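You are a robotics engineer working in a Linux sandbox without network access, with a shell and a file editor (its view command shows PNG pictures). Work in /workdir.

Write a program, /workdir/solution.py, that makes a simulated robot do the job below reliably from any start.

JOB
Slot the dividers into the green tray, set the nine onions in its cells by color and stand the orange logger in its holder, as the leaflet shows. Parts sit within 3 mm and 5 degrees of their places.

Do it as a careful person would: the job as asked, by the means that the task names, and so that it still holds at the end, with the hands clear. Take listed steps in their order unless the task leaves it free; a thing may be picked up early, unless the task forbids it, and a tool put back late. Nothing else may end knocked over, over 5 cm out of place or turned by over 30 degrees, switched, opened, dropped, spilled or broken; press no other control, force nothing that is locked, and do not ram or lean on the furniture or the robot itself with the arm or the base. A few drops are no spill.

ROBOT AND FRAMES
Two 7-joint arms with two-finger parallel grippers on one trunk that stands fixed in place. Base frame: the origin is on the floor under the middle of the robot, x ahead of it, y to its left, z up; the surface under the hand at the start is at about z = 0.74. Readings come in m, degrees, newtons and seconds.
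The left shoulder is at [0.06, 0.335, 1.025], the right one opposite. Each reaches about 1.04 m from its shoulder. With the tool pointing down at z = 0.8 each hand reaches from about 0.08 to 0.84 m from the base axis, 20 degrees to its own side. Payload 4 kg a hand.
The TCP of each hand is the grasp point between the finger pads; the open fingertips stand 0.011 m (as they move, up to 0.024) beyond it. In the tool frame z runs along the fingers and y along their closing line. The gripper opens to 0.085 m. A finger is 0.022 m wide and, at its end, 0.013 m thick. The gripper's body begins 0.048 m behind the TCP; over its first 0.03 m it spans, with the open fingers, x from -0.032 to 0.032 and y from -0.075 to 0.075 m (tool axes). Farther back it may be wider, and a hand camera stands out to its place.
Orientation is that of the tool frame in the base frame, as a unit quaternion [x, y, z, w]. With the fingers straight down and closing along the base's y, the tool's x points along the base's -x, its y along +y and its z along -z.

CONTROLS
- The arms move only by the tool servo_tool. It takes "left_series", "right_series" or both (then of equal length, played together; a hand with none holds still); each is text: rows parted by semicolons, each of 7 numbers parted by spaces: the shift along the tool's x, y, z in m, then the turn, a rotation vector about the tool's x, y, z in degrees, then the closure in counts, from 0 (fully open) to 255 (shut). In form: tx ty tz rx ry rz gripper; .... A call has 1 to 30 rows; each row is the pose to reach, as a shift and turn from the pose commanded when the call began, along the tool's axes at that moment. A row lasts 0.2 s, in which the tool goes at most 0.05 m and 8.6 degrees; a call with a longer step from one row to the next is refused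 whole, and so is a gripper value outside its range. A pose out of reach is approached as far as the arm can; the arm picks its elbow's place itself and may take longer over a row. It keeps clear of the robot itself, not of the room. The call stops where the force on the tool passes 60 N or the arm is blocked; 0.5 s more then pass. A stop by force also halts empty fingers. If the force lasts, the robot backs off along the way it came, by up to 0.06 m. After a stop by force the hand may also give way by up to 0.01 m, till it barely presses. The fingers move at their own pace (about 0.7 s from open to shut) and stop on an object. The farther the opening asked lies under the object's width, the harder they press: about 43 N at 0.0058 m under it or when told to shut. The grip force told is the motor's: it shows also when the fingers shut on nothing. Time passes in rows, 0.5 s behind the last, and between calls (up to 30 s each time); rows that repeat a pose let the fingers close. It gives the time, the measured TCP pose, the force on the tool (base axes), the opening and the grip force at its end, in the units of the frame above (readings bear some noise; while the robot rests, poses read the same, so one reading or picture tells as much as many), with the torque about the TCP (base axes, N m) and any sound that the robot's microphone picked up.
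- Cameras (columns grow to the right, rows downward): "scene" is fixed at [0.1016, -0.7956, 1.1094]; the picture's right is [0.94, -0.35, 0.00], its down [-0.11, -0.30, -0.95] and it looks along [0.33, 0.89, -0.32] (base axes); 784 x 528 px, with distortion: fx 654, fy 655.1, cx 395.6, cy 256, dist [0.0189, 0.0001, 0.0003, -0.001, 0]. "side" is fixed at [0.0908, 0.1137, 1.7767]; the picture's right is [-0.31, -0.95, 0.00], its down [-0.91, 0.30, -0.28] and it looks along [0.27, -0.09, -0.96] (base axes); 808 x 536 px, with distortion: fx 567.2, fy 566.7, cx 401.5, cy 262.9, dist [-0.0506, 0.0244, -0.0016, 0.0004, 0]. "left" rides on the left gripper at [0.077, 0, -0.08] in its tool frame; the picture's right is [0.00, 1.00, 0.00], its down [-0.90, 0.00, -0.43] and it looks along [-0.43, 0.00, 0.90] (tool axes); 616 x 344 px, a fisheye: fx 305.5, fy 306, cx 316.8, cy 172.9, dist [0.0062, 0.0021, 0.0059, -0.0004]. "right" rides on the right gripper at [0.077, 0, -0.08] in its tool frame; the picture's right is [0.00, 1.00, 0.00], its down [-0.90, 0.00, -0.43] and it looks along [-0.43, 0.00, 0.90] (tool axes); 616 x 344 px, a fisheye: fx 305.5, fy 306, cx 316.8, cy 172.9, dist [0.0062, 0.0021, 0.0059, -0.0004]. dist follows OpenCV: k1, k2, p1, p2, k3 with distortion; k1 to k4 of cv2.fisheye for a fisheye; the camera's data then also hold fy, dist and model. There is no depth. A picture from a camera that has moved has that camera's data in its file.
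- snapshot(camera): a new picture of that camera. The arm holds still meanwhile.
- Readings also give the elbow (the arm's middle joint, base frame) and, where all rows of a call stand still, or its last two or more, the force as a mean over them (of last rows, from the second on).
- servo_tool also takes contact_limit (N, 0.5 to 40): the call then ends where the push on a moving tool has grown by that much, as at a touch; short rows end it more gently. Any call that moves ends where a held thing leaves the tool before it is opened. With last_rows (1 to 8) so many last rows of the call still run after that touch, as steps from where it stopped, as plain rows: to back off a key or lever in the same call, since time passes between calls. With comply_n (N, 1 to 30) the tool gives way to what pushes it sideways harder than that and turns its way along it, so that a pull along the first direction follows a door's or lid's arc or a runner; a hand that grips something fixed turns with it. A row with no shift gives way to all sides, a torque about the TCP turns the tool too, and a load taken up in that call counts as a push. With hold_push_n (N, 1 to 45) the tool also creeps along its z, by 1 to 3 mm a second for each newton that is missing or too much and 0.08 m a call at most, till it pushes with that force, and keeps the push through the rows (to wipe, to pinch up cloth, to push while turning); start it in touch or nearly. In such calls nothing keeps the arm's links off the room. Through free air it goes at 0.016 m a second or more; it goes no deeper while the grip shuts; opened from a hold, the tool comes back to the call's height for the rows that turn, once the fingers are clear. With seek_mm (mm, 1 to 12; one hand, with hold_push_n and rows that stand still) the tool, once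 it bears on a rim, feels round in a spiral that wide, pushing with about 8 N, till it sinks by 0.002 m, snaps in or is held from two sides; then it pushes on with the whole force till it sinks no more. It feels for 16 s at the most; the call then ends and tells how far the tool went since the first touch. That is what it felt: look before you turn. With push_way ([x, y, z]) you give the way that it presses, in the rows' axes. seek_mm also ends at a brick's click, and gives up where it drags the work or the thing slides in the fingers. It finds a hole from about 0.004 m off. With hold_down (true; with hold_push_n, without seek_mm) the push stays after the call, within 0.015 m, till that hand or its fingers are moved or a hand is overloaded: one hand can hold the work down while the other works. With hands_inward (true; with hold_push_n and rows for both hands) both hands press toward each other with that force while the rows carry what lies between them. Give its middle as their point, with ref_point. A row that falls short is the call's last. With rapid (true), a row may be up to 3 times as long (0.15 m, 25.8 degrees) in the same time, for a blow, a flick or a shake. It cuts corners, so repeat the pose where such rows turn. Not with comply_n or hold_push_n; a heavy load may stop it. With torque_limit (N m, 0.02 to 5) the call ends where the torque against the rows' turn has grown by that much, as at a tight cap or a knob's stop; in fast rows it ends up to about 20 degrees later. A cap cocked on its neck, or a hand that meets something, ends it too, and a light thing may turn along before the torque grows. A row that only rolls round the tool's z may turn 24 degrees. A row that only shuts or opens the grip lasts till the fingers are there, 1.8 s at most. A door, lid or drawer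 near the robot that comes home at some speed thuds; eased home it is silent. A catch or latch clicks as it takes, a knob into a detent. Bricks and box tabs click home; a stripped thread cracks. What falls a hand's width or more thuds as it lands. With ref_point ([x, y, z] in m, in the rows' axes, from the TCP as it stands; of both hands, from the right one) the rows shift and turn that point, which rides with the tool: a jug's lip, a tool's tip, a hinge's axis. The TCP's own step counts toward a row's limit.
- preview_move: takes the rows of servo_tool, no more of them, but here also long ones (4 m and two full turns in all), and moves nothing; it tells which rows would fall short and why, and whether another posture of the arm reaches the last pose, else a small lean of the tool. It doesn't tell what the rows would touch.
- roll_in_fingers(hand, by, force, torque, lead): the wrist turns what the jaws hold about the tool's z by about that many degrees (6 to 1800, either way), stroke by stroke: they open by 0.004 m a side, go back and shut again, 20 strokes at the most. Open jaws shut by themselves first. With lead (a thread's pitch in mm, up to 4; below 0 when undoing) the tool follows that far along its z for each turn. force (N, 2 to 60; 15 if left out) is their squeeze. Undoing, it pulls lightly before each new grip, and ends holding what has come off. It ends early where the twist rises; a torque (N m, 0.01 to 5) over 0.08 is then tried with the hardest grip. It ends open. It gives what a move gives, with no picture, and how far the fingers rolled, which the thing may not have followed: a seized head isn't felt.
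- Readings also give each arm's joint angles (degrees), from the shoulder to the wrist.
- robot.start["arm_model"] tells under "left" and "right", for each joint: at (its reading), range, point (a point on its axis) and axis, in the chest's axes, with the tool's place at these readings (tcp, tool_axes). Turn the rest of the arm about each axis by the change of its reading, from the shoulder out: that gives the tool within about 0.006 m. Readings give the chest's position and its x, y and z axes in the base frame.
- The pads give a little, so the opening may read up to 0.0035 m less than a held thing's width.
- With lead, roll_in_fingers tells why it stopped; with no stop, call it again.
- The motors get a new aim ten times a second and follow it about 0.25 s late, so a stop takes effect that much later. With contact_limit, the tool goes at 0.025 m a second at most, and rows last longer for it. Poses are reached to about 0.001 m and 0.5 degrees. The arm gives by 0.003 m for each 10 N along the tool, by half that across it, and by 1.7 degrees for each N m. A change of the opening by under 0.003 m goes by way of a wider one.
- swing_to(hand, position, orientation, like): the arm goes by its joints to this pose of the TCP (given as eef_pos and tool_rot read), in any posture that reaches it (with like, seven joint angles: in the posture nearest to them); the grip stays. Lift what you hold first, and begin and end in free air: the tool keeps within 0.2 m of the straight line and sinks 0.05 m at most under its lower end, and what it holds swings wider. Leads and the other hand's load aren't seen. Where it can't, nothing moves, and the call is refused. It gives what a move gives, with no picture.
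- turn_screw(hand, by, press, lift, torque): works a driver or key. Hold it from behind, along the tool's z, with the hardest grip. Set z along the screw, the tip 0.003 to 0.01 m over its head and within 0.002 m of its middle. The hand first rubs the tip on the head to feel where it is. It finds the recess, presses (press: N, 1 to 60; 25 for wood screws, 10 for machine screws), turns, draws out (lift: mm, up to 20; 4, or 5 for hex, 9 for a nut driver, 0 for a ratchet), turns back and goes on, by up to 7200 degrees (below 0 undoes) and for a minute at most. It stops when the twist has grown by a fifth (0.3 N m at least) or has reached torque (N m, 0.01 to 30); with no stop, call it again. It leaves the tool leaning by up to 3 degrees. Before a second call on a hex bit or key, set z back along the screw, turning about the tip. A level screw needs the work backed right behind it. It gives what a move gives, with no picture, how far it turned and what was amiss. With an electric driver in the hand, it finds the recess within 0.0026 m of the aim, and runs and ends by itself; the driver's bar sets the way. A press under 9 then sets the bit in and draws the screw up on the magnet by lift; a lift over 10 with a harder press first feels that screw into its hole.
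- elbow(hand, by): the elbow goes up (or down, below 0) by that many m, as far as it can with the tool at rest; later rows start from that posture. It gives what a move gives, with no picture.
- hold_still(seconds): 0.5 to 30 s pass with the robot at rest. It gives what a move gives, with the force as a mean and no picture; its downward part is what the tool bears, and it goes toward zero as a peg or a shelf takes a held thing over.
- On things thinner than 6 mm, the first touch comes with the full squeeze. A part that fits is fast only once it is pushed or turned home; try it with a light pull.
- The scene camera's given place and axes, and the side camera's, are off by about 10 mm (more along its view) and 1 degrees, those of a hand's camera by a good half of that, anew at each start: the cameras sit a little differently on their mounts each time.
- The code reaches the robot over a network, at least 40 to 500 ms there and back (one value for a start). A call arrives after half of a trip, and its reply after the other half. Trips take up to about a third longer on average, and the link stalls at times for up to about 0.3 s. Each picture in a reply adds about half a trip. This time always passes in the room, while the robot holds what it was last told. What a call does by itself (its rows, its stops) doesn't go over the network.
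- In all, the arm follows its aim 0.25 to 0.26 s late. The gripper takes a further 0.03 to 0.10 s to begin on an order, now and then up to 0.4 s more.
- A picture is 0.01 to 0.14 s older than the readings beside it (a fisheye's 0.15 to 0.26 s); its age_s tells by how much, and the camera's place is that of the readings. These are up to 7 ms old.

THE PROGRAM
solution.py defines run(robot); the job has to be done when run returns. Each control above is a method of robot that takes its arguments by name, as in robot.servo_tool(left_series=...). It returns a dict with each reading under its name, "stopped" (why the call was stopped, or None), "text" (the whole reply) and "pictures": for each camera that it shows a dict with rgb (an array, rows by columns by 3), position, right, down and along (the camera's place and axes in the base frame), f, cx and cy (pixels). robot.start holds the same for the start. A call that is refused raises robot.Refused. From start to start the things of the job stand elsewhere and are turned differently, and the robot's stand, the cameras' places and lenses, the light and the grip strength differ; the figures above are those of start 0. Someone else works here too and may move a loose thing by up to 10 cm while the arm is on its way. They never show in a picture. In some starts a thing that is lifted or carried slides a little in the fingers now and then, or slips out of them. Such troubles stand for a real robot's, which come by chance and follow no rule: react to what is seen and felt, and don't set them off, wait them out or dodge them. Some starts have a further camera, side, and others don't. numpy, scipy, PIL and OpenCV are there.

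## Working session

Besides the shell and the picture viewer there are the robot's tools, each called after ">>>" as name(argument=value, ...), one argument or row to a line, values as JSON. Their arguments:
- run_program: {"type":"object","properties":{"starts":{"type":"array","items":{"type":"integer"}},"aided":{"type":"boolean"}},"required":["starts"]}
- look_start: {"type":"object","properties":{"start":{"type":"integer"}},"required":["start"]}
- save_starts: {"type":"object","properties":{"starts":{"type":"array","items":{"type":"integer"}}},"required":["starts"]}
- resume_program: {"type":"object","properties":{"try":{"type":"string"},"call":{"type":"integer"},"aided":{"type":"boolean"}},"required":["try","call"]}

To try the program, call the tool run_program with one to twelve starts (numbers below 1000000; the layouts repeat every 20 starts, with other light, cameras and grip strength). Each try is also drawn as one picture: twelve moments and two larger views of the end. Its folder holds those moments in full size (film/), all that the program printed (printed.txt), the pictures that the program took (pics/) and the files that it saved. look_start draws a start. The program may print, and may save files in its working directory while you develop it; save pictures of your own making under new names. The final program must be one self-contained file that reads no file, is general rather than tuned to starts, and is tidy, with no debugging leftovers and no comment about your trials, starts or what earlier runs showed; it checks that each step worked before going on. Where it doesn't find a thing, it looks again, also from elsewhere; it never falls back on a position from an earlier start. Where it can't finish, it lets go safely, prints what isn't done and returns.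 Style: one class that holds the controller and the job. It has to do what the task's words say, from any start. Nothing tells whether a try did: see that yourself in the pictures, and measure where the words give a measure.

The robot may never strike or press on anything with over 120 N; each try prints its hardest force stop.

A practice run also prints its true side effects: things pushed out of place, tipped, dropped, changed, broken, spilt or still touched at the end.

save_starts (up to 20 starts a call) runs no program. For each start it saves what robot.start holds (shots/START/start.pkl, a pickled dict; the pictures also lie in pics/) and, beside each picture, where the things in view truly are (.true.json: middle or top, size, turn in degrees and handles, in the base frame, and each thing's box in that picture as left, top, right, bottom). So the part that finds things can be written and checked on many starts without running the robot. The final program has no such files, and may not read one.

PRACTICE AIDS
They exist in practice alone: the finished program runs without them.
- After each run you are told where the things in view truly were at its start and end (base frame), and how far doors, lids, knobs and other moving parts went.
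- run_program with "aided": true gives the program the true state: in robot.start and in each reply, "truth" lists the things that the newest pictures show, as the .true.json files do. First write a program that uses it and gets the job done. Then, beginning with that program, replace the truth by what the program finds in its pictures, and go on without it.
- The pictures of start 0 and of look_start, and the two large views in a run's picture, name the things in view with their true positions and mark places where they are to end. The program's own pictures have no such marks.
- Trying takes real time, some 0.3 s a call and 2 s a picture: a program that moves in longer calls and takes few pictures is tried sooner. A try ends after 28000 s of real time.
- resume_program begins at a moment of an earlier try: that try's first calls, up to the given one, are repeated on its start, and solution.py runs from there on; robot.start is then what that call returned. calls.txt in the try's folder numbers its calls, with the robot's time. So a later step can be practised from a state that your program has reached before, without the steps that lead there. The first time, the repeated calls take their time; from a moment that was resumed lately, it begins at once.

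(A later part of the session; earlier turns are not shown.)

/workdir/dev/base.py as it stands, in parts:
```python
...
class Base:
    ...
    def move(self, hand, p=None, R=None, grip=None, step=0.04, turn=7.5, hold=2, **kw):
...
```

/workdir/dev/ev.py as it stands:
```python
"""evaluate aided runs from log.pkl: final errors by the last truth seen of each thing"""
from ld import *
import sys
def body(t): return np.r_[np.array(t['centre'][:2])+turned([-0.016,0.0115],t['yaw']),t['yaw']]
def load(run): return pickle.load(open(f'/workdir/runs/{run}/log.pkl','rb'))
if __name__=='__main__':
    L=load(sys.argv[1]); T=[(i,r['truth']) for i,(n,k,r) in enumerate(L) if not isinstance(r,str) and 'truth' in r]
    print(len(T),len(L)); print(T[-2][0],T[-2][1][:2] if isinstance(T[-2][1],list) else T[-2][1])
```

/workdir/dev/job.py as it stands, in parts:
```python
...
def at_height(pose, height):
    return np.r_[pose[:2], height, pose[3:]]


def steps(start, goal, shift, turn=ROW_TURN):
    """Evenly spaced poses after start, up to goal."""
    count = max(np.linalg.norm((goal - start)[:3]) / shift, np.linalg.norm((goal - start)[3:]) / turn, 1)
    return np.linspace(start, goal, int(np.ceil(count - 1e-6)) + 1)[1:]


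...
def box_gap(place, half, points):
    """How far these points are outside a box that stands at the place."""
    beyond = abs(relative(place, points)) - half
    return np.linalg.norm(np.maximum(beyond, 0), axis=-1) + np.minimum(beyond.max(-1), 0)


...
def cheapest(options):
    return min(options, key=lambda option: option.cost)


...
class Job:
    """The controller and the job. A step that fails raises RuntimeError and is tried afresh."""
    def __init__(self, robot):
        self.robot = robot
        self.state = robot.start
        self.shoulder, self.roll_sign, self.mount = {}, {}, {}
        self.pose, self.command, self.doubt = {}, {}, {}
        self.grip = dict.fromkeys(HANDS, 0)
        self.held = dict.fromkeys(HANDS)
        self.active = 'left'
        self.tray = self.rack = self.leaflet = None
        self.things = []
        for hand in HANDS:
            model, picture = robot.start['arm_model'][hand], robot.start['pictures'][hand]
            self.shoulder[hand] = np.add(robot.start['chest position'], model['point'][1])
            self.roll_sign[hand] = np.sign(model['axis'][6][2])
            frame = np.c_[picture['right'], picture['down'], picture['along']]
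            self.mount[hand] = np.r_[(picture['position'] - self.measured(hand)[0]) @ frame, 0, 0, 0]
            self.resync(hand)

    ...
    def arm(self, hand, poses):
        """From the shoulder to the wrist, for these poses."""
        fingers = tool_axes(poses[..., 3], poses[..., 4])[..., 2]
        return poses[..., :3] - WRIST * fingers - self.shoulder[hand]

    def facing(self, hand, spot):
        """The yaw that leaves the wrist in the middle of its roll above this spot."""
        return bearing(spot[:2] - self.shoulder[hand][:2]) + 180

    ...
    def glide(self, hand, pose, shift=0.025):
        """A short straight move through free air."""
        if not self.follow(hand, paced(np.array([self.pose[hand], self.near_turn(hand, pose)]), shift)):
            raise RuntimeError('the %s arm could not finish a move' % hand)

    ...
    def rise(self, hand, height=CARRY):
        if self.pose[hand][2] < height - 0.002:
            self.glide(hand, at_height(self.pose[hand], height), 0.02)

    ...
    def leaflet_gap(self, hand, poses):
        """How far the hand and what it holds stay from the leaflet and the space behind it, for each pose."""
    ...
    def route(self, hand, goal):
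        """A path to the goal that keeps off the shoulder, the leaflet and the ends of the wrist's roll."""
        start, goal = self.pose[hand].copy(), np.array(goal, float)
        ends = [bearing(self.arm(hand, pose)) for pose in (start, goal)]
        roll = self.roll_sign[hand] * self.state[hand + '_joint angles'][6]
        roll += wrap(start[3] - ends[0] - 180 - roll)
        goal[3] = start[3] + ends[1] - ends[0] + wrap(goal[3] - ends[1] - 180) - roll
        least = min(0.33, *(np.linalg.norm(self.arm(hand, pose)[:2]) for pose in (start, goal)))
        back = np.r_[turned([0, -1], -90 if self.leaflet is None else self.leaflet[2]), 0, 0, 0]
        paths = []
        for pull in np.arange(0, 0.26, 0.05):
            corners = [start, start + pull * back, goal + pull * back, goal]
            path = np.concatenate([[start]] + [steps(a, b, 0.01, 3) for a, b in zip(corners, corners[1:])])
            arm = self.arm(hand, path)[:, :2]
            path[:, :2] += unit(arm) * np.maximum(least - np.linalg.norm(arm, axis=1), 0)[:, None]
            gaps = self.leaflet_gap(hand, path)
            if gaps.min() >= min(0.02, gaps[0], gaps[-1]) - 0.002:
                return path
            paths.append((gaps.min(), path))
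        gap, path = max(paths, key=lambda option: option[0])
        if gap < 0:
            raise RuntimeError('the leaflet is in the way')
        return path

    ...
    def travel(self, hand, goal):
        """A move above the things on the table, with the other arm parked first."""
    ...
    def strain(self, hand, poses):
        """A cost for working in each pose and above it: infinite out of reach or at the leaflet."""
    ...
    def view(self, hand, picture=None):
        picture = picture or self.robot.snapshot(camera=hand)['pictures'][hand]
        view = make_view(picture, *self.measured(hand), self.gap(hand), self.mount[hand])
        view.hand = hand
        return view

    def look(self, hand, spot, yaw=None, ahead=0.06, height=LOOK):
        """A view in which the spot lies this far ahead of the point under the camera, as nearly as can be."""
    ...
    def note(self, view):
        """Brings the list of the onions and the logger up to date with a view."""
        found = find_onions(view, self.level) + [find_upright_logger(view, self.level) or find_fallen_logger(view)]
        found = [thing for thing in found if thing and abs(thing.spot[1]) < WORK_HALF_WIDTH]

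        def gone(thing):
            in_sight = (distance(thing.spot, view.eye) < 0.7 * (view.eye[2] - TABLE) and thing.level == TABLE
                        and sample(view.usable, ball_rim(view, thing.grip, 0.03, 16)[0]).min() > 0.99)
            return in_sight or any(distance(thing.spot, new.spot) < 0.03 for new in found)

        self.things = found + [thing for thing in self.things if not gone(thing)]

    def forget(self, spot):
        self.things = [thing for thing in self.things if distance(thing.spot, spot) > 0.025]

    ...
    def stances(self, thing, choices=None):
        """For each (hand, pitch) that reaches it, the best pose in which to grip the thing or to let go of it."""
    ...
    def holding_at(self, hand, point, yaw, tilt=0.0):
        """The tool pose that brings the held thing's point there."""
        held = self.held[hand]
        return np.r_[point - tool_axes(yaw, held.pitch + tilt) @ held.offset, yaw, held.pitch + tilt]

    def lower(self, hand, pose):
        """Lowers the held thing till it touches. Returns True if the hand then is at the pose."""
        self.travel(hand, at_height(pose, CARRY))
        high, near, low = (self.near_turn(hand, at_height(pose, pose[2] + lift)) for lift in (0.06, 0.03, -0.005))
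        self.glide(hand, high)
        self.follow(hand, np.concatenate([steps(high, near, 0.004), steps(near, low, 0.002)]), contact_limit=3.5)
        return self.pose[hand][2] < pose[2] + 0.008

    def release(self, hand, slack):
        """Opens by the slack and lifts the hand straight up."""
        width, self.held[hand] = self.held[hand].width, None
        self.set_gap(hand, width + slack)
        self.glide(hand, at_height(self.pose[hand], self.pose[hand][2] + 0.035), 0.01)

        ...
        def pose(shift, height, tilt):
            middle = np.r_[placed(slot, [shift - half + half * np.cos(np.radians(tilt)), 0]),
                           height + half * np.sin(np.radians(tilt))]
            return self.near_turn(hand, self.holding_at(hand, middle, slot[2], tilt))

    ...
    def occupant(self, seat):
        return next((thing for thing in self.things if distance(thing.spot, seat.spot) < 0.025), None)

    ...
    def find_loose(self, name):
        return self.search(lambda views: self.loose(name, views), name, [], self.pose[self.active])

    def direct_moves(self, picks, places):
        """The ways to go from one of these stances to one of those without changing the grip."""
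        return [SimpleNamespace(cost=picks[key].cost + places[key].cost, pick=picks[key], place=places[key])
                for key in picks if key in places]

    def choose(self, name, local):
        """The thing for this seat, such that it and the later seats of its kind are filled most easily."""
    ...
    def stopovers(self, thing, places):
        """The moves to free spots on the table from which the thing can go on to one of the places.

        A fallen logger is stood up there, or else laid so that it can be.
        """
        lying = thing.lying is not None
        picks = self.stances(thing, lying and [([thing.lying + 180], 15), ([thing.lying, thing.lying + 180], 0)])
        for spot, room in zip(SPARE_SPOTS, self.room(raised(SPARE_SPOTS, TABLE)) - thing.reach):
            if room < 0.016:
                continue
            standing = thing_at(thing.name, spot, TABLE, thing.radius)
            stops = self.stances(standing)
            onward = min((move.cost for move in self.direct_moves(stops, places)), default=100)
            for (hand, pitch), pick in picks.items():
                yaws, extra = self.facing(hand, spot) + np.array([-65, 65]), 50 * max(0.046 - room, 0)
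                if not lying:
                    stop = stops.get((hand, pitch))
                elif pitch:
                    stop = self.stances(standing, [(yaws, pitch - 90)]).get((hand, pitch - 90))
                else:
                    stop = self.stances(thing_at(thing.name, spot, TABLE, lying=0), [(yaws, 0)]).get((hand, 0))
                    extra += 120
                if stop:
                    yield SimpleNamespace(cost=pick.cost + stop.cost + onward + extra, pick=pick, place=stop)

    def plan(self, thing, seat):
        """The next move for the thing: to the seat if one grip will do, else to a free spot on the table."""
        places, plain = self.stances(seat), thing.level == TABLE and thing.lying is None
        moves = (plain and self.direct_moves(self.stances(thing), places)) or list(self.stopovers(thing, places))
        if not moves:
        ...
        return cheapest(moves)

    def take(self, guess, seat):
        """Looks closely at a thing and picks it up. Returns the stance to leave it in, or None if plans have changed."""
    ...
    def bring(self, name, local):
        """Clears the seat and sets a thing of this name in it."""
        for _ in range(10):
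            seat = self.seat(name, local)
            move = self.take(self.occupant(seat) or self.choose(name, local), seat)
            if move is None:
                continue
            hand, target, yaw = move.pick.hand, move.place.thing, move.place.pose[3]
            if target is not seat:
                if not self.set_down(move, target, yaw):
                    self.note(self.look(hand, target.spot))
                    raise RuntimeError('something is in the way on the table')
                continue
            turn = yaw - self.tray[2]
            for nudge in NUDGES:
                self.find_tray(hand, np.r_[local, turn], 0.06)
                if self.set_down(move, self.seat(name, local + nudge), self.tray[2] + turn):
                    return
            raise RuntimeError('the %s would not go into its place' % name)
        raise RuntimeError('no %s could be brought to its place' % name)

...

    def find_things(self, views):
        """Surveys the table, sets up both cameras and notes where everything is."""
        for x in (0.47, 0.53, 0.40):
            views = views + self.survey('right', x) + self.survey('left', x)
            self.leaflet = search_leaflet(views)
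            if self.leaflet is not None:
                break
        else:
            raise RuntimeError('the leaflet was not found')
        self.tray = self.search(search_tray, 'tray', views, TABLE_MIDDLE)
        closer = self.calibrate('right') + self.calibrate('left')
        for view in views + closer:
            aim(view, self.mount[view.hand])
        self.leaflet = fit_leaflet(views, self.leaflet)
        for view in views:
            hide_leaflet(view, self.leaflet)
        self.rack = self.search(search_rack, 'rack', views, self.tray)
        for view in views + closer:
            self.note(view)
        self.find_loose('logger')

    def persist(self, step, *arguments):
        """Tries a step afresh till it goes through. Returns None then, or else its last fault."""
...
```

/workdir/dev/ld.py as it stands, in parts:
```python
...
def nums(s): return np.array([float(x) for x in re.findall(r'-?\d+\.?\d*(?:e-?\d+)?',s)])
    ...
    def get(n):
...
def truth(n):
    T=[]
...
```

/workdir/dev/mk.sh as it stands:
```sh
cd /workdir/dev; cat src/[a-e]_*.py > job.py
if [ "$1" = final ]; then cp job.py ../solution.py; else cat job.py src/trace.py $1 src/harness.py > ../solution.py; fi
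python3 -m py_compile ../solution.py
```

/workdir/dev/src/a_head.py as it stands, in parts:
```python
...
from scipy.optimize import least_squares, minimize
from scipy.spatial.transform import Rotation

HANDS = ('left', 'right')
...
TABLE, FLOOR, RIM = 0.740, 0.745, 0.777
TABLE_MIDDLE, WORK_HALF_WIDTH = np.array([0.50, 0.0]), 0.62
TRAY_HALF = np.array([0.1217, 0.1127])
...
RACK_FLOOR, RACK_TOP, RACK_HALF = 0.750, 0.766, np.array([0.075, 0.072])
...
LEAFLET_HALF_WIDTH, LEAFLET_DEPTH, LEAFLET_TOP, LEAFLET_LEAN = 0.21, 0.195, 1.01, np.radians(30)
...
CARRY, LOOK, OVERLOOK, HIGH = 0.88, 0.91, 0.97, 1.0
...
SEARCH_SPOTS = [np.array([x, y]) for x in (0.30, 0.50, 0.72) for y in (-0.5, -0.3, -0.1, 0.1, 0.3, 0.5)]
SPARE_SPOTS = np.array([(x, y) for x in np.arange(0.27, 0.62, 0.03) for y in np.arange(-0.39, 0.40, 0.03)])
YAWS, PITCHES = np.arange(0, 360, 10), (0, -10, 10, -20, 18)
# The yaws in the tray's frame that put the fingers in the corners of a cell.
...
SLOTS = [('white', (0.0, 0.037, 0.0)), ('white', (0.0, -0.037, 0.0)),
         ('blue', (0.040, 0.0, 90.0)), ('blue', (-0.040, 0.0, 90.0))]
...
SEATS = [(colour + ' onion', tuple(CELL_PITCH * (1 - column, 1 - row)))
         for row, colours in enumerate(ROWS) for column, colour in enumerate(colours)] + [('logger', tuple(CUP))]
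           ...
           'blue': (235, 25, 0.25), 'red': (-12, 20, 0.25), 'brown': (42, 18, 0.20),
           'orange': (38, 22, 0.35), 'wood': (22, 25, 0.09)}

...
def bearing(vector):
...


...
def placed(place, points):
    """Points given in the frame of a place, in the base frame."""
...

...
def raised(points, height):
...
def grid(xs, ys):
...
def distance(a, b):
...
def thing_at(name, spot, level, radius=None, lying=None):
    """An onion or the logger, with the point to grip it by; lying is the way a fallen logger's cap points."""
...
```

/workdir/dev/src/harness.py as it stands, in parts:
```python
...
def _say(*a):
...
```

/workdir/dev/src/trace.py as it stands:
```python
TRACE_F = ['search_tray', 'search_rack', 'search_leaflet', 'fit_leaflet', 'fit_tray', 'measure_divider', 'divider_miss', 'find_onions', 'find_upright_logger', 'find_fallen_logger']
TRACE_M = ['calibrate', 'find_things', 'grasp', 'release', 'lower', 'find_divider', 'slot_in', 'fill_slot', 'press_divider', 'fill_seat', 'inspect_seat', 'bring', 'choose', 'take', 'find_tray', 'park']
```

```bash
cd /workdir/dev; cat > ed.py <<'E'
import glob
def rep(a,b,count=1):
    hits=[p for p in sorted(glob.glob('/workdir/dev/src/[a-e]_*.py')) if a in open(p).read()]
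    assert len(hits)==1,(a,hits); s=open(hits[0]).read(); assert count==0 or s.count(a)==count,(a,s.count(a))
    open(hits[0],'w').write(s.replace(a,b))
E
python3 - <<'E'
from ed import rep
rep("'orange': (38, 22, 0.35)","'orange': (35, 20, 0.50)")
rep("SPARE_SPOTS = np.array([(x, y) for x in np.arange(0.27, 0.62, 0.03) for y in np.arange(-0.39, 0.40, 0.03)])\n","")
rep("        self.things = []\n","        self.things, self.spare = [], []\n")
rep('''        start, goal = self.pose[hand].copy(), np.array(goal, float)
        ends = [bearing(self.arm(hand, pose)) for pose in (start, goal)]
''','''        start, goal = self.pose[hand].copy(), np.array(goal, float)
        ends = [bearing(self.arm(hand, upright(pose))) for pose in (start, goal)]
''')
rep('''            corners = [start, start + pull * back, goal + pull * back, goal]
''','''            corners = [start, upright(start), upright(start) + pull * back,
                       upright(goal) + pull * back, upright(goal), goal]
''')
rep('''            if gaps.min() >= min(0.02, gaps[0], gaps[-1]) - 0.002:''','''            if gaps.min() >= min(0.02, gaps[0], max(gaps[-1], 0.002)) - 0.002:''')
rep('''def steps(start, goal''','''def upright(pose):
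    """The pose with no more pitch than the wrist can carry about without flipping over."""
    return np.r_[pose[:4], max(pose[4], min(PITCHES))]


def steps(start, goal''')
rep('''        """Lowers the held thing till it touches. Returns True if the hand then is at the pose."""''','''        """Lowers the held thing. Returns True if it has touched down with the hand at the pose."""''')
rep("for lift in (0.06, 0.03, -0.005))","for lift in (0.06, 0.03, -0.008))")
rep('''        return self.pose[hand][2] < pose[2] + 0.008
''','''        return bool(self.state['stopped']) and self.pose[hand][2] < pose[2] + 0.008
''')
rep('''        picks = self.stances(thing, lying and [([thing.lying + 180], 15), ([thing.lying, thing.lying + 180], 0)])
        for spot, room in zip(SPARE_SPOTS, self.room(raised(SPARE_SPOTS, TABLE)) - thing.reach):''',
'''        picks = self.stances(thing, lying and [([thing.lying + 180], 20), ([thing.lying, thing.lying + 180], 0)])
        for spot, room in zip(self.spare, self.room(raised(self.spare, TABLE)) - thing.reach):''')
rep('''                yaws, extra = self.facing(hand, spot) + np.array([-65, 65]), 50 * max(0.046 - room, 0)
                if not lying:
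                    stop = stops.get((hand, pitch))
                elif pitch:
                    stop = self.stances(standing, [(yaws, pitch - 90)]).get((hand, pitch - 90))
''','''                yaws, extra = self.facing(hand, spot) + np.array([-80, 80]), 50 * max(0.046 - room, 0)
                if not lying:
                    stop = stops.get((hand, pitch))
                elif pitch:
                    stop = self.stances(standing, [(yaws, pitch - 90)]).get((hand, pitch - 90))
                    extra += 300 * max(0.55 - distance(spot, self.shoulder[hand]), 0)
''')
rep('''                    self.note(self.look(hand, target.spot))
                    raise RuntimeError('something is in the way on the table')''','''                    self.spare = self.spare[distance(self.spare, target.spot) > 0.06]
                    raise RuntimeError('the %s could not be set down on the table' % target.name)''')
rep('''        self.find_loose('logger')
''','''        self.find_loose('logger')
        self.spare = self.spots_on_table()
''')
rep('''    def find_things(self, views):''','''    def spots_on_table(self):
        """Spots that lie amid the things on the table, and so are on it too."""
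        corners = grid([-1, 1], [-1, 1]).reshape(-1, 2)
        known = np.concatenate([[thing.spot for thing in self.things], placed(self.tray, corners * TRAY_HALF),
                                placed(self.rack, corners * RACK_HALF),
                                placed(self.leaflet, corners * [LEAFLET_HALF_WIDTH, 0])])
        spots = grid(*(np.arange(low, high, 0.03) for low, high in zip(known.min(0), known.max(0)))).reshape(-1, 2)
        return spots[(raised(spots, 1) @ ConvexHull(known).equations.T).max(1) < -0.01]

    def find_things(self, views):''')
rep("from scipy.spatial.transform","from scipy.spatial import ConvexHull\nfrom scipy.spatial.transform")
rep('''        found = [thing for thing in found if thing and abs(thing.spot[1]) < WORK_HALF_WIDTH]
''','''        found = [thing for thing in found
                 if thing and abs(thing.spot[1]) < WORK_HALF_WIDTH and box_gap(self.rack, RACK_HALF, thing.spot) > 0]
''')
E
sh mk.sh; cat > off.py <<'E'
"""offline Job from true places"""
from ev import *
import time
LEAF={}
for d in sorted(glob.glob('/workdir/runs/0*/trace.txt')):
    m=re.findall(r'= (?:search|fit)_leaflet\(.*-> (\[.*\])',open(d).read())
    if m: LEAF[int(d.split('start')[1].split('/')[0])%20]=(d,nums(m[-1]))
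def offline(n):
    r=SimpleNamespace(start=pickle.load(open(f'/workdir/shots/{n}/start.pkl','rb'))); j=Job(r); T=truth(n)
    j.tray=body([t for t in T if 'tray' in t['name']][0]); D=[t for t in T if 'divider' in t['name']]
    j.rack=np.r_[np.mean([t['centre'][:2] for t in D],0),D[0]['yaw']]; j.leaflet=LEAF[n][1]
    j.things=[thing_at(t['name'][6:] if 'onion' in t['name'] else 'logger',t['centre'][:2],TABLE) for t in T if t['name'].startswith('small') or 'logger' in t['name']]
    j.spare=j.spots_on_table(); return j
if __name__=='__main__':
  for n in range(int(sys.argv[1]),int(sys.argv[2])):
    j=offline(n); free=(j.room(raised(j.spare,TABLE))>0.04).sum(); t0=time.time(); out=[]
    # worst case: in-cell onion to be relayed with the table full
    try: out.append('cell %.1f'%j.plan(j.seat('red onion',SEATS[8][1]),j.seat(*SEATS[8])).cost)
    except RuntimeError as e: out.append(str(e))
    for name,local in SEATS:
        seat=j.seat(name,local); t=j.choose(name,local); s=''
        for _ in range(3):
            m=j.plan(t,seat); j.forget(t.spot); t=m.place.thing; j.things.append(t); j.active=m.pick.hand
            s+='%s%d:%.0f'%(m.pick.hand[0],m.pick.pose[4],m.cost)
            if t is seat: break
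            s+='>'
        out.append(s)
    print(n,len(j.things),len(j.spare),free,'minx %.2f'%j.spare[:,0].min(),' '.join(out),round(time.time()-t0))
E
(python3 off.py 0 10 > /tmp/a.txt 2>&1 & python3 off.py 10 20 > /tmp/b.txt 2>&1; wait; cat /tmp/a.txt /tmp/b.txt)
```

```text
0 10 268 53 minx 0.30 cell 0.0 l0:0 l0:0 l-10:3>l0:0 l0:1 l0:0 l0:0 r0:2 r0:0 r0:0 l0:4 6
1 10 231 16 minx 0.30 cell 0.7 r0:2 r0:0 r0:0 r0:3 l0:3 l0:0 r0:2 l0:2 l0:0 l0:1 2
2 10 296 64 minx 0.32 cell 0.0 r0:2 r0:0 r0:0 r0:0 r0:1 r0:2 r0:0 r0:0 r0:0 l-10:8 4
3 10 241 31 minx 0.28 cell 4.3 l0:0 l0:0 l0:0 l0:0 r0:2 r0:0 l0:2 l0:2 r0:2 l0:7 3
4 10 236 27 minx 0.28 cell 0.1 l0:0 l0:0 l0:0 l0:0 l0:0 l0:0 l0:0 r0:2 r0:5 l0:3 3
5 10 264 51 minx 0.28 cell 4.2 l0:0 l0:0 l-10:3>l0:0 l0:0 l0:0 l0:0 l0:1 r0:2 r0:0 l0:3 7
6 10 271 41 minx 0.29 cell 4.0 l0:1 l0:0 l0:0 l0:0 r0:2 r0:3 r0:0 r0:0 r0:0 l0:3 3
7 10 281 54 minx 0.39 cell 0.0 l0:0 l0:0 l0:0 r0:10 r0:1 l0:2 r0:2 r0:0 r0:1 l-10:7 3
8 10 260 32 minx 0.29 cell 0.6 r0:6 r0:0 l0:2 l0:0 r0:2 l0:2 r0:4 r0:0 r0:0 l0:3 3
9 10 280 53 minx 0.30 cell 0.0 l0:0 l0:0 l0:0 r0:2 r0:2 r0:0 r0:0 r0:2 r0:1 l0:3 3
10 10 282 41 minx 0.39 cell 0.0 l0:1 l0:1 l0:1 r0:2 r0:1 l0:2 r0:2 r0:0 r0:2 l0:3 3
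11 10 241 31 minx 0.34 cell 0.0 r0:4 r0:0 l0:3 l0:6 r0:2 r0:2 r0:0 r0:0 r0:0 l0:6 2
12 10 259 36 minx 0.34 cell 0.3 l0:1 r0:2 r0:0 r0:0 r0:0 r0:0 r0:0 r0:0 r0:0 l10:12 3
13 10 218 9 minx 0.34 cell 0.2 l0:50 r0:5 l0:4 l0:0 r0:2 r0:1 r0:0 r0:1 r0:0 l10:17 2
14 10 215 14 minx 0.29 cell 0.0 l0:65 l0:0 l0:0 l0:21 r0:3 r0:0 r0:0 r0:0 r0:0 l0:5 2
15 10 255 31 minx 0.32 cell 0.2 l0:2 l0:0 l0:0 l0:0 r0:2 r0:0 r0:0 l0:2 l0:1 l0:1 3
16 10 227 16 minx 0.37 cell 1.1 l0:1 l0:0 r0:2 r0:1 r0:1 r0:0 r0:0 r0:0 r0:0 l10:13 2
17 10 215 17 minx 0.38 cell 1.2 l0:0 r0:2 r0:1 r0:1 r0:0 r0:0 r0:0 r0:4 r0:0 l18:24 2
18 10 236 18 minx 0.29 cell 3.4 l0:1 l0:1 l0:0 l0:0 r0:2 r0:0 r10:5>r0:0 l0:2 r0:3 l18:30 4
19 10 227 22 minx 0.41 cell 0.8 r0:3 r0:0 r0:1 r0:0 r0:0 r0:0 r0:0 r0:6 r0:3 l10:13 3
```

```bash
cd /workdir/dev; cat > t24.py <<'E'
from off import *
for n,k in ((13,0),(14,0),(18,9),(17,9),(13,9)):
    j=offline(n)
    if k==9:
        j.things=[t for t in j.things if t.name=='logger']+[j.seat(*s) for s in SEATS[:9]]
    seat=j.seat(*SEATS[k]); t=j.choose(*SEATS[k])
    print(n,t.name,t.spot,'seat',seat.spot,'leaf',j.leaflet)
    print('  picks',{k:(round(s.cost,1),int(s.pose[3])) for k,s in j.stances(t).items()})
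    print('  places',{k:(round(s.cost,1),int(s.pose[3]),round(j.leaflet_gap(k[0],s.pose[None])[0],3)) for k,s in j.stances(seat).items()})
    m=cheapest(list(j.stopovers(t,j.stances(seat)))); print('  relay',round(m.cost,1),m.pick.hand,m.pick.pose,m.place.pose)
E
python3 t24.py | sed 's/np.float64//g'
```

```text
13 brown onion [ 0.558 -0.124] seat [0.5418 0.0262] leaf [  0.608   0.062 -97.   ]
  picks {('left', 0): ((48.3), 0), ('left', 10): ((13.1), 0), ('right', 10): ((33.0), 340), ('left', -20): ((65.7), 160), ('right', -20): ((66.8), 160), ('left', 18): ((12.7), 0), ('right', 18): ((18.4), 340)}
  places {('left', 0): ((1.6), 217, (0.027)), ('right', 0): ((2.3), 217, (0.027))}
  relay 16.5 left [ 0.5556 -0.124   0.7733  0.     10.    ] [  0.6719   0.3806   0.7733 220.      10.    ]
14 brown onion [ 0.525 -0.123] seat [0.3383 0.1671] leaf [  0.556  -0.022 -94.   ]
  picks {('left', 0): ((64.7), 0), ('left', 10): ((30.1), 0), ('left', -20): ((111.1), 180), ('right', -20): ((112.0), 180), ('left', 18): ((13.0), 0), ('right', 18): ((15.6), 350)}
  places {('left', 0): ((0.0), 128, (0.172)), ('right', 0): ((1.0), 210, (0.166))}
  relay 18.1 left [ 0.5207 -0.123   0.7728  0.     18.    ] [  0.5661   0.3202   0.7728 170.      18.    ]
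18 logger [0.543 0.287] seat [ 0.2846 -0.0226] leaf [  0.588   0.15  -88.   ]
  picks {('left', 0): ((66.4), 220), ('left', -10): ((63.2), 230), ('left', 10): ((35.2), 30), ('left', -20): ((57.9), 130), ('right', -20): ((64.3), 230), ('left', 18): ((21.1), 30)}
  places {('left', 0): ((0.7), 140, (0.256)), ('right', 0): ((1.7), 210, (0.246)), ('left', -10): ((3.0), 140, (0.259)), ('right', -10): ((4.0), 210, (0.264)), ('left', 10): ((3.0), 140, (0.237)), ('right', 10): ((4.0), 220, (0.233)), ('left', -20): ((8.3), 150, (0.264)), ('right', -20): ((9.4), 200, (0.27)), ('left', 18): ((7.1), 130, (0.234)), ('right', 18): ((8.1), 220, (0.217))}
  relay 26.9 left [ 0.5379  0.2841  0.8031 30.     18.    ] [  0.3219  -0.1321   0.8031 120.      18.    ]
17 logger [0.627 0.196] seat [ 0.5384 -0.0486] leaf [  0.6621   0.0904 -90.581 ]
  picks {('left', 0): ((66.1), 30), ('left', -10): ((82.2), 120), ('left', 10): ((47.3), 30), ('left', -20): ((68.0), 230), ('right', -20): ((68.8), 230), ('left', 18): ((14.4), 20), ('right', 18): ((93.8), 80)}
  places {('left', 0): ((0.7), 130, (0.093)), ('right', 0): ((1.7), 240, (0.09)), ('left', -10): ((3.0), 130, (0.094)), ('right', -10): ((4.0), 240, (0.091)), ('left', 10): ((3.1), 100, (0.085)), ('right', 10): ((4.0), 230, (0.084)), ('left', -20): ((8.4), 140, (0.099)), ('right', -20): ((9.3), 240, (0.092)), ('left', 18): ((7.2), 70, (0.089)), ('right', 18): ((8.1), 230, (0.07))}
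  relay 20.2 left [ 0.6215  0.194   0.8031 20.     18.    ] [  0.4107  -0.1085   0.8031 130.      18.    ]
13 logger [0.77  0.325] seat [ 0.5428 -0.032 ] leaf [  0.608   0.062 -97.   ]
  picks {('left', 10): ((5.2), 280), ('left', 18): ((7.4), 280)}
  places {('left', 0): ((14.2), 10, (0.046)), ('right', 0): ((10.6), 350, (0.052)), ('left', -10): ((46.3), 120, (0.034)), ('right', -10): ((47.0), 230, (0.032)), ('left', 10): ((9.5), 10, (0.047)), ('right', 10): ((8.4), 330, (0.045)), ('left', -20): ((32.4), 120, (0.034)), ('right', -20): ((34.5), 120, (0.034)), ('left', 18): ((11.0), 30, (0.04)), ('right', 18): ((10.1), 320, (0.042))}
  relay 17.7 left [  0.7694   0.3282   0.8037 280.      10.    ] [  0.4321  -0.1335   0.8037 130.      10.    ]
```

```bash
cd /workdir/dev; python3 - <<'E'
from ed import rep
rep("[LEAFLET_HALF_WIDTH, LEAFLET_DEPTH / 2], spots), LEAFLET_TOP)]","[LEAFLET_HALF_WIDTH, LEAFLET_DEPTH / 2], spots), RACK_TOP)]")
rep('''"""How far these points are from the furniture of the job and from every known thing but skip."""''','''"""How far these points are from the tray, the rack, the leaflet's foot and every known thing but skip."""''')
rep('''        moves = (plain and self.direct_moves(self.stances(thing), places)) or list(self.stopovers(thing, places))
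''','''        moves = self.direct_moves(self.stances(thing), places) if plain else []
        if all(move.cost > STOPOVER_COST for move in moves):
            moves += self.stopovers(thing, places)
''')
rep('''self.facing(hand, spot) + np.array([-80, 80]), 50 * max(0.046 - room, 0)''','''self.facing(hand, spot) + np.array([-80, 80]), STOPOVER_COST + 50 * max(0.046 - room, 0)''')
rep("+ [20 if pick else 100])","+ [STOPOVER_COST if pick else 100])")
rep("YAWS, PITCHES =","STOPOVER_COST = 12\nYAWS, PITCHES =")
E
sh mk.sh; (python3 off.py 0 10 > /tmp/a.txt 2>&1 & python3 off.py 10 20 > /tmp/b.txt 2>&1; wait; cat /tmp/a.txt /tmp/b.txt | cut -d' ' -f1,7-)
cat > x5.py <<'E'

def EXPERIMENT(j):
    rng = np.random.default_rng(int(abs(j.state['left_eef_pos'][0]) * 1e4))
    def P(*a):
        f = j.persist(*a)
        if f: print('FAULT', a[0].__name__, a[1:] if a[0].__name__ != 'find_things' else '', f)
    P(j.find_things, [j.view(h, j.state['pictures'][h]) for h in HANDS])
    for slot in SLOTS: P(j.fill_slot, *slot)
    for seat in SEATS[:9]: P(j.fill_seat, *seat)
    def topple(k):
        _say('### topple')
        seat = j.seat(*SEATS[9]); move = None
        while not move: move = j.take(j.occupant(seat) or j.find_loose('logger')[0], seat)
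        h = move.pick.hand; ok = j.spare[j.spare[:, 0] > j.spare[:, 0].min() + 0.05]
        spots = ok[(j.room(raised(ok, TABLE)) > (0.055, 0.04, 0.07)[k])]
        for _ in range(500):
            spot = spots[rng.integers(len(spots))]
            pose = j.holding_at(h, np.r_[spot, TABLE + 0.052], rng.uniform(0, 360), 30 - j.held[h].pitch)
            if j.strain(h, pose[None])[0] < 17: break
        j.travel(h, at_height(pose, CARRY)); j.glide(h, pose); j.release(h, 0.04); j.rise(h)
    for k in range(3):
        P(topple, k); P(j.fill_seat, *SEATS[9])
    P(j.park)
E
sh mk.sh x5.py
```

```text
0 cell 12.0 l0:0 l0:0 l-10:15>l0:0 l0:1 l0:0 l0:0 r0:2 r0:0 r0:0 l0:4 6
1 cell 12.7 r0:2 r0:0 r0:0 r0:2 l0:3 l0:0 r0:2 l0:2 l0:0 l0:1 2
2 cell 12.0 r0:2 r0:0 r0:0 r0:0 r0:1 r0:2 r0:0 r0:0 r0:0 l0:3 3
3 cell 16.3 l0:0 l0:0 l0:0 l0:0 r0:2 r0:0 l0:2 l0:0 r0:2 l0:3 3
4 cell 12.1 l0:0 l0:0 l0:0 l0:0 l0:0 l0:0 l0:0 r0:2 r0:2 l0:3 2
5 cell 16.2 l0:0 l0:0 l-10:15>l0:0 l0:0 l0:0 l0:0 l0:1 r0:2 r0:0 l0:3 6
6 cell 16.0 l0:1 l0:0 l0:0 l0:0 r0:2 r0:1 r0:0 r0:0 r0:0 l0:3 3
7 cell 12.0 l0:0 l0:0 l0:0 r0:4 r0:1 l0:2 r0:2 r0:0 r0:1 l-10:7 3
8 cell 12.6 r0:2 r0:0 l0:2 l0:0 r0:2 l0:2 r0:4 r0:0 r0:0 l0:3 2
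9 cell 12.0 l0:0 l0:0 l0:0 r0:2 r0:2 r0:0 r0:0 r0:2 r0:1 l0:3 3
10 cell 12.0 l0:1 l0:1 l0:1 r0:2 r0:1 l0:2 r0:2 r0:0 r0:2 l0:3 3
11 cell 12.0 r0:3 r0:0 l0:3 l0:2 r0:2 r0:1 r0:0 r0:0 r0:0 l0:5 2
12 cell 12.0 l0:1 r0:2 r0:0 r0:0 r0:0 r0:0 r0:0 r0:0 r0:0 l0:3 2
13 cell 12.2 r0:3 r0:1 l0:4 l0:0 r0:2 l0:9 l0:0 l0:0 r0:3 l10:12 1
14 cell 12.0 l0:7 l0:0 l0:0 l0:5 r0:3 r0:0 r0:0 r0:0 r0:0 l0:5 2
15 cell 12.1 l0:2 l0:0 l0:0 l0:0 r0:2 r0:0 r0:0 l0:2 l0:1 l0:1 2
16 cell 13.1 l0:1 l0:0 r0:2 r0:1 r0:1 r0:0 r0:0 r0:0 r0:0 l0:3 2
17 cell 13.2 l0:0 r0:2 r0:1 r0:1 r0:0 r0:1 r0:0 r0:0 r0:0 l0:5 2
18 cell 14.7 l0:1 l0:1 l0:0 l0:0 r0:2 r0:0 r10:17>r0:0 l0:2 r0:3 l0:5 5
19 cell 12.7 r0:3 r0:0 r0:1 r0:0 r0:0 r0:2 r0:0 r0:0 r0:3 l-10:7 2
```

>>> run_program(
  starts=[13,14,17,18],
  aided=true,
)

```text
start 13: the program ran to its end; ended at 2359 s after 907 calls; force stops 0; side effects: none; picture: runs/016_start13/film.png
truly, at the start (base frame, m): trial tray middle [0.461, 0.096, 0.758], turned -94.0 degrees; white divider middle [0.53, 0.356, 0.766], turned 3.0 degrees; blue divider middle [0.526, 0.427, 0.766], turned 3.0 degrees; white divider middle [0.532, 0.32, 0.766], turned 3.0 degrees; blue divider middle [0.528, 0.391, 0.766], turned 3.0 degrees; humidity logger middle [0.77, 0.325, 0.769], turned -180.0 degrees; small white onion middle [0.405, -0.192, 0.761], turned 68.0 degrees; small brown onion middle [0.521, -0.279, 0.762], turned -108.0 degrees; small red onion middle [0.325, -0.146, 0.761], turned 150.0 degrees; small brown onion middle [0.558, -0.124, 0.762], turned -4.0 degrees; small red onion middle [0.31, -0.311, 0.761], turned 99.0 degrees; small white onion middle [0.534, -0.205, 0.761], turned -108.0 degrees; small red onion middle [0.412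, -0.273, 0.761], turned -169.0 degrees; small white onion middle [0.409, -0.099, 0.761], turned 132.0 degrees; small brown onion middle [0.324, -0.231, 0.762], turned 64.0 degrees; wooden comb stand middle [0.529, 0.374, 0.75], turned -87.0 degrees
truly, at the end (base frame, m): trial tray middle [0.465, 0.093, 0.758], turned -94.0 degrees; white divider middle [0.514, 0.105, 0.761], turned -94.0 degrees; blue divider middle [0.474, 0.068, 0.761], turned -4.0 degrees; white divider middle [0.44, 0.11, 0.761], turned -94.0 degrees; blue divider middle [0.48, 0.148, 0.761], turned -4.0 degrees; humidity logger middle [0.455, -0.167, 0.752], turned 156.0 degrees; small white onion middle [0.408, 0.193, 0.766], turned 85.0 degrees; small brown onion middle [0.545, 0.022, 0.767], turned -100.0 degrees; small red onion middle [0.398, 0.033, 0.766], turned 147.0 degrees; small brown onion middle [0.483, 0.189, 0.767], turned -7.0 degrees; small red onion middle [0.556, 0.184, 0.766], turned 124.0 degrees; small white onion middle [0.552, 0.102, 0.766], turned -121.0 degrees; small red onion middle [0.476, 0.108, 0.766], turned -142.0 degrees; small white onion middle [0.471, 0.03, 0.766], turned 137.0 degrees; small brown onion middle [0.404, 0.114, 0.767], turned 81.0 degrees; driver module middle [0.364, 0.621, 0.764], turned -90.0 degrees
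truly, parts that move: brown mailer left inner wall turns from 90 (shut) to 0 (open) degrees: 0 at the start, 0 to 0 on the way, 0 at the end
FAULT fill_seat ('logger', (np.float64(0.138), np.float64(0.079))) the left arm could not get to its place
calls 908 secs 2471 fails ["'no logger could be brought to its place')", "'the left arm could not get to its place')"]

start 14: the program ran to its end; ended at 1542 s after 678 calls; force stops 0; side effects: none; picture: runs/016_start14/film.png
truly, at the start (base frame, m): trial tray middle [0.41, 0.088, 0.758], turned 79.0 degrees; white divider middle [0.42, 0.369, 0.766], turned -21.0 degrees; blue divider middle [0.446, 0.436, 0.766], turned -21.0 degrees; white divider middle [0.407, 0.336, 0.766], turned -21.0 degrees; blue divider middle [0.433, 0.403, 0.766], turned -21.0 degrees; humidity logger middle [0.627, 0.257, 0.769], turned 131.0 degrees; small white onion middle [0.414, -0.192, 0.761], turned -98.0 degrees; small brown onion middle [0.476, -0.302, 0.762], turned -70.0 degrees; small red onion middle [0.32, -0.117, 0.761], turned 132.0 degrees; small brown onion middle [0.525, -0.123, 0.762], turned 12.0 degrees; small red onion middle [0.358, -0.285, 0.761], turned 60.0 degrees; small white onion middle [0.501, -0.203, 0.761], turned 162.0 degrees; small red onion middle [0.337, -0.399, 0.761], turned -125.0 degrees; small white onion middle [0.438, -0.119, 0.761], turned 137.0 degrees; small brown onion middle [0.341, -0.204, 0.762], turned -80.0 degrees; leaflet middle [0.67, -0.02, 0.873], turned -90.0 degrees
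truly, at the end (base frame, m): trial tray middle [0.411, 0.084, 0.758], turned 79.0 degrees; white divider middle [0.361, 0.078, 0.761], turned -101.0 degrees; blue divider middle [0.404, 0.11, 0.761], turned -10.0 degrees; white divider middle [0.433, 0.065, 0.761], turned -101.0 degrees; blue divider middle [0.39, 0.032, 0.761], turned -11.0 degrees; humidity logger middle [0.384, -0.127, 0.752], turned 90.0 degrees; small white onion middle [0.455, -0.021, 0.766], turned -87.0 degrees; small brown onion middle [0.471, 0.058, 0.767], turned -30.0 degrees; small red onion middle [0.309, 0.005, 0.766], turned 141.0 degrees; small brown onion middle [0.339, 0.163, 0.767], turned 110.0 degrees; small red onion middle [0.484, 0.137, 0.766], turned 80.0 degrees; small white onion middle [0.325, 0.085, 0.766], turned 161.0 degrees; small red onion middle [0.398, 0.07, 0.766], turned -85.0 degrees; small white onion middle [0.412, 0.151, 0.766], turned 136.0 degrees; small brown onion middle [0.383, -0.008, 0.767], turned -69.0 degrees; driver module middle [0.364, 0.621, 0.764], turned -90.0 degrees
truly, parts that move: brown mailer left inner wall turns from 90 (shut) to 0 (open) degrees: 0 at the start, 0 to 0 on the way, 0 at the end
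FAULT fill_seat ('logger', (np.float64(0.138), np.float64(0.079))) the left arm could not finish a move
FAULT topple (1,) the left arm could not finish a move
FAULT fill_seat ('logger', (np.float64(0.138), np.float64(0.079))) the left arm could not finish a move
FAULT fill_seat ('logger', (np.float64(0.138), np.float64(0.079))) the left arm could not get to its place
calls 679 secs 1851 fails ["'the blue divider slipped out of the fingers')", "'the left arm could not finish a move')", "'the left arm could not get to its place')", "'the logger slipped out of the fingers')"]

start 17: the program ran to its end; ended at 1294 s after 575 calls; force stops 0; side effects: none; picture: runs/016_start17/film.png
truly, at the start (base frame, m): trial tray middle [0.45, 0.075, 0.758], turned -91.0 degrees; white divider middle [0.484, 0.305, 0.766], turned 6.0 degrees; blue divider middle [0.476, 0.376, 0.766], turned 6.0 degrees; white divider middle [0.488, 0.269, 0.766], turned 6.0 degrees; blue divider middle [0.48, 0.34, 0.766], turned 6.0 degrees; humidity logger middle [0.627, 0.196, 0.769], turned -143.0 degrees; small white onion middle [0.474, -0.236, 0.761], turned -122.0 degrees; small brown onion middle [0.564, -0.295, 0.762], turned -104.0 degrees; small red onion middle [0.383, -0.118, 0.761], turned 157.0 degrees; small brown onion middle [0.589, -0.116, 0.762], turned -13.0 degrees; small red onion middle [0.367, -0.298, 0.761], turned -99.0 degrees; small white onion middle [0.642, -0.21, 0.761], turned 172.0 degrees; small red onion middle [0.447, -0.374, 0.761], turned -83.0 degrees; small white onion middle [0.509, -0.112, 0.761], turned 157.0 degrees; small brown onion middle [0.381, -0.208, 0.762], turned -55.0 degrees; leaflet middle [0.765, 0.09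, 0.873], turned -91.0 degrees
truly, at the end (base frame, m): trial tray middle [0.452, 0.071, 0.758], turned -92.0 degrees; white divider middle [0.426, 0.087, 0.761], turned -92.0 degrees; blue divider middle [0.463, 0.046, 0.761], turned -2.0 degrees; white divider middle [0.501, 0.085, 0.761], turned -92.0 degrees; blue divider middle [0.465, 0.126, 0.761], turned -1.0 degrees; humidity logger middle [0.616, 0.292, 0.752], turned -177.0 degrees; small white onion middle [0.537, 0.085, 0.766], turned -93.0 degrees; small brown onion middle [0.467, 0.166, 0.767], turned -65.0 degrees; small red onion middle [0.538, 0.164, 0.766], turned 165.0 degrees; small brown onion middle [0.535, 0.005, 0.767], turned -5.0 degrees; small red onion middle [0.464, 0.087, 0.766], turned -69.0 degrees; small white onion middle [0.461, 0.006, 0.766], turned 122.0 degrees; small red onion middle [0.387, 0.009, 0.766], turned -32.0 degrees; small white onion middle [0.392, 0.168, 0.766], turned 167.0 degrees; small brown onion middle [0.389, 0.089, 0.767], turned -35.0 degrees; driver module middle [0.414, 0.621, 0.764], turned -90.0 degrees
truly, parts that move: brown mailer left inner wall turns from 90 (shut) to 0 (open) degrees: 0 at the start, 0 to 0 on the way, 0 at the end
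FAULT fill_seat ('logger', (np.float64(0.138), np.float64(0.079))) the logger is out of reach
FAULT topple (2,) the logger is out of reach
FAULT fill_seat ('logger', (np.float64(0.138), np.float64(0.079))) the logger is out of reach
calls 576 secs 1629 fails ["'the fingers missed the logger')", "'the logger is out of reach')", "'the white divider slipped out of the fingers')"]

start 18: the program ran to its end; ended at 1704 s after 735 calls; force stops 0; side effects: none; picture: runs/016_start18/film.png
truly, at the start (base frame, m): trial tray middle [0.418, 0.05, 0.758], turned 172.0 degrees; white divider middle [0.377, 0.281, 0.766], turned 19.0 degrees; blue divider middle [0.354, 0.349, 0.766], turned 19.0 degrees; white divider middle [0.388, 0.247, 0.766], turned 19.0 degrees; blue divider middle [0.365, 0.315, 0.766], turned 19.0 degrees; humidity logger middle [0.543, 0.287, 0.769], turned -103.0 degrees; small white onion middle [0.37, -0.278, 0.761], turned -120.0 degrees; small brown onion middle [0.594, -0.314, 0.762], turned -76.0 degrees; small red onion middle [0.287, -0.193, 0.761], turned 139.0 degrees; small brown onion middle [0.544, -0.167, 0.762], turned -12.0 degrees; small red onion middle [0.259, -0.397, 0.761], turned 161.0 degrees; small white onion middle [0.517, -0.268, 0.761], turned 143.0 degrees; small red onion middle [0.39, -0.358, 0.761], turned 163.0 degrees; small white onion middle [0.41, -0.156, 0.761], turned 157.0 degrees; small brown onion middle [0.279, -0.278, 0.762], turned -122.0 degrees; leaflet middle [0.708, 0.17, 0.873], turned -85.0 degrees
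truly, at the end (base frame, m): trial tray middle [0.421, 0.047, 0.758], turned 173.0 degrees; white divider middle [0.43, -0.004, 0.761], turned -7.0 degrees; blue divider middle [0.395, 0.039, 0.761], turned -97.0 degrees; white divider middle [0.44, 0.07, 0.761], turned -7.0 degrees; blue divider middle [0.475, 0.028, 0.761], turned -98.0 degrees; humidity logger middle [0.288, -0.027, 0.774], turned 106.0 degrees; small white onion middle [0.425, -0.04, 0.766], turned -116.0 degrees; small brown onion middle [0.445, 0.108, 0.767], turned -34.0 degrees; small red onion middle [0.504, -0.05, 0.766], turned 153.0 degrees; small brown onion middle [0.346, -0.03, 0.767], turned -19.0 degrees; small red onion middle [0.364, 0.118, 0.766], turned 175.0 degrees; small white onion middle [0.524, 0.096, 0.766], turned 174.0 degrees; small red onion middle [0.435, 0.032, 0.766], turned -156.0 degrees; small white onion middle [0.355, 0.044, 0.766], turned 151.0 degrees; small brown onion middle [0.515, 0.022, 0.767], turned -108.0 degrees; air nozzle middle [0.369, 0.571, 0.763], turned 180.0 degrees
truly, parts that move: brown mailer left inner wall turns from 90 (shut) to 0 (open) degrees: 0 at the start, 0 to 0 on the way, 0 at the end
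FAULT fill_seat ('logger', (np.float64(0.138), np.float64(0.079))) the left arm could not get to its place
calls 736 secs 2005 fails ["'the left arm could not get to its place')"]
```

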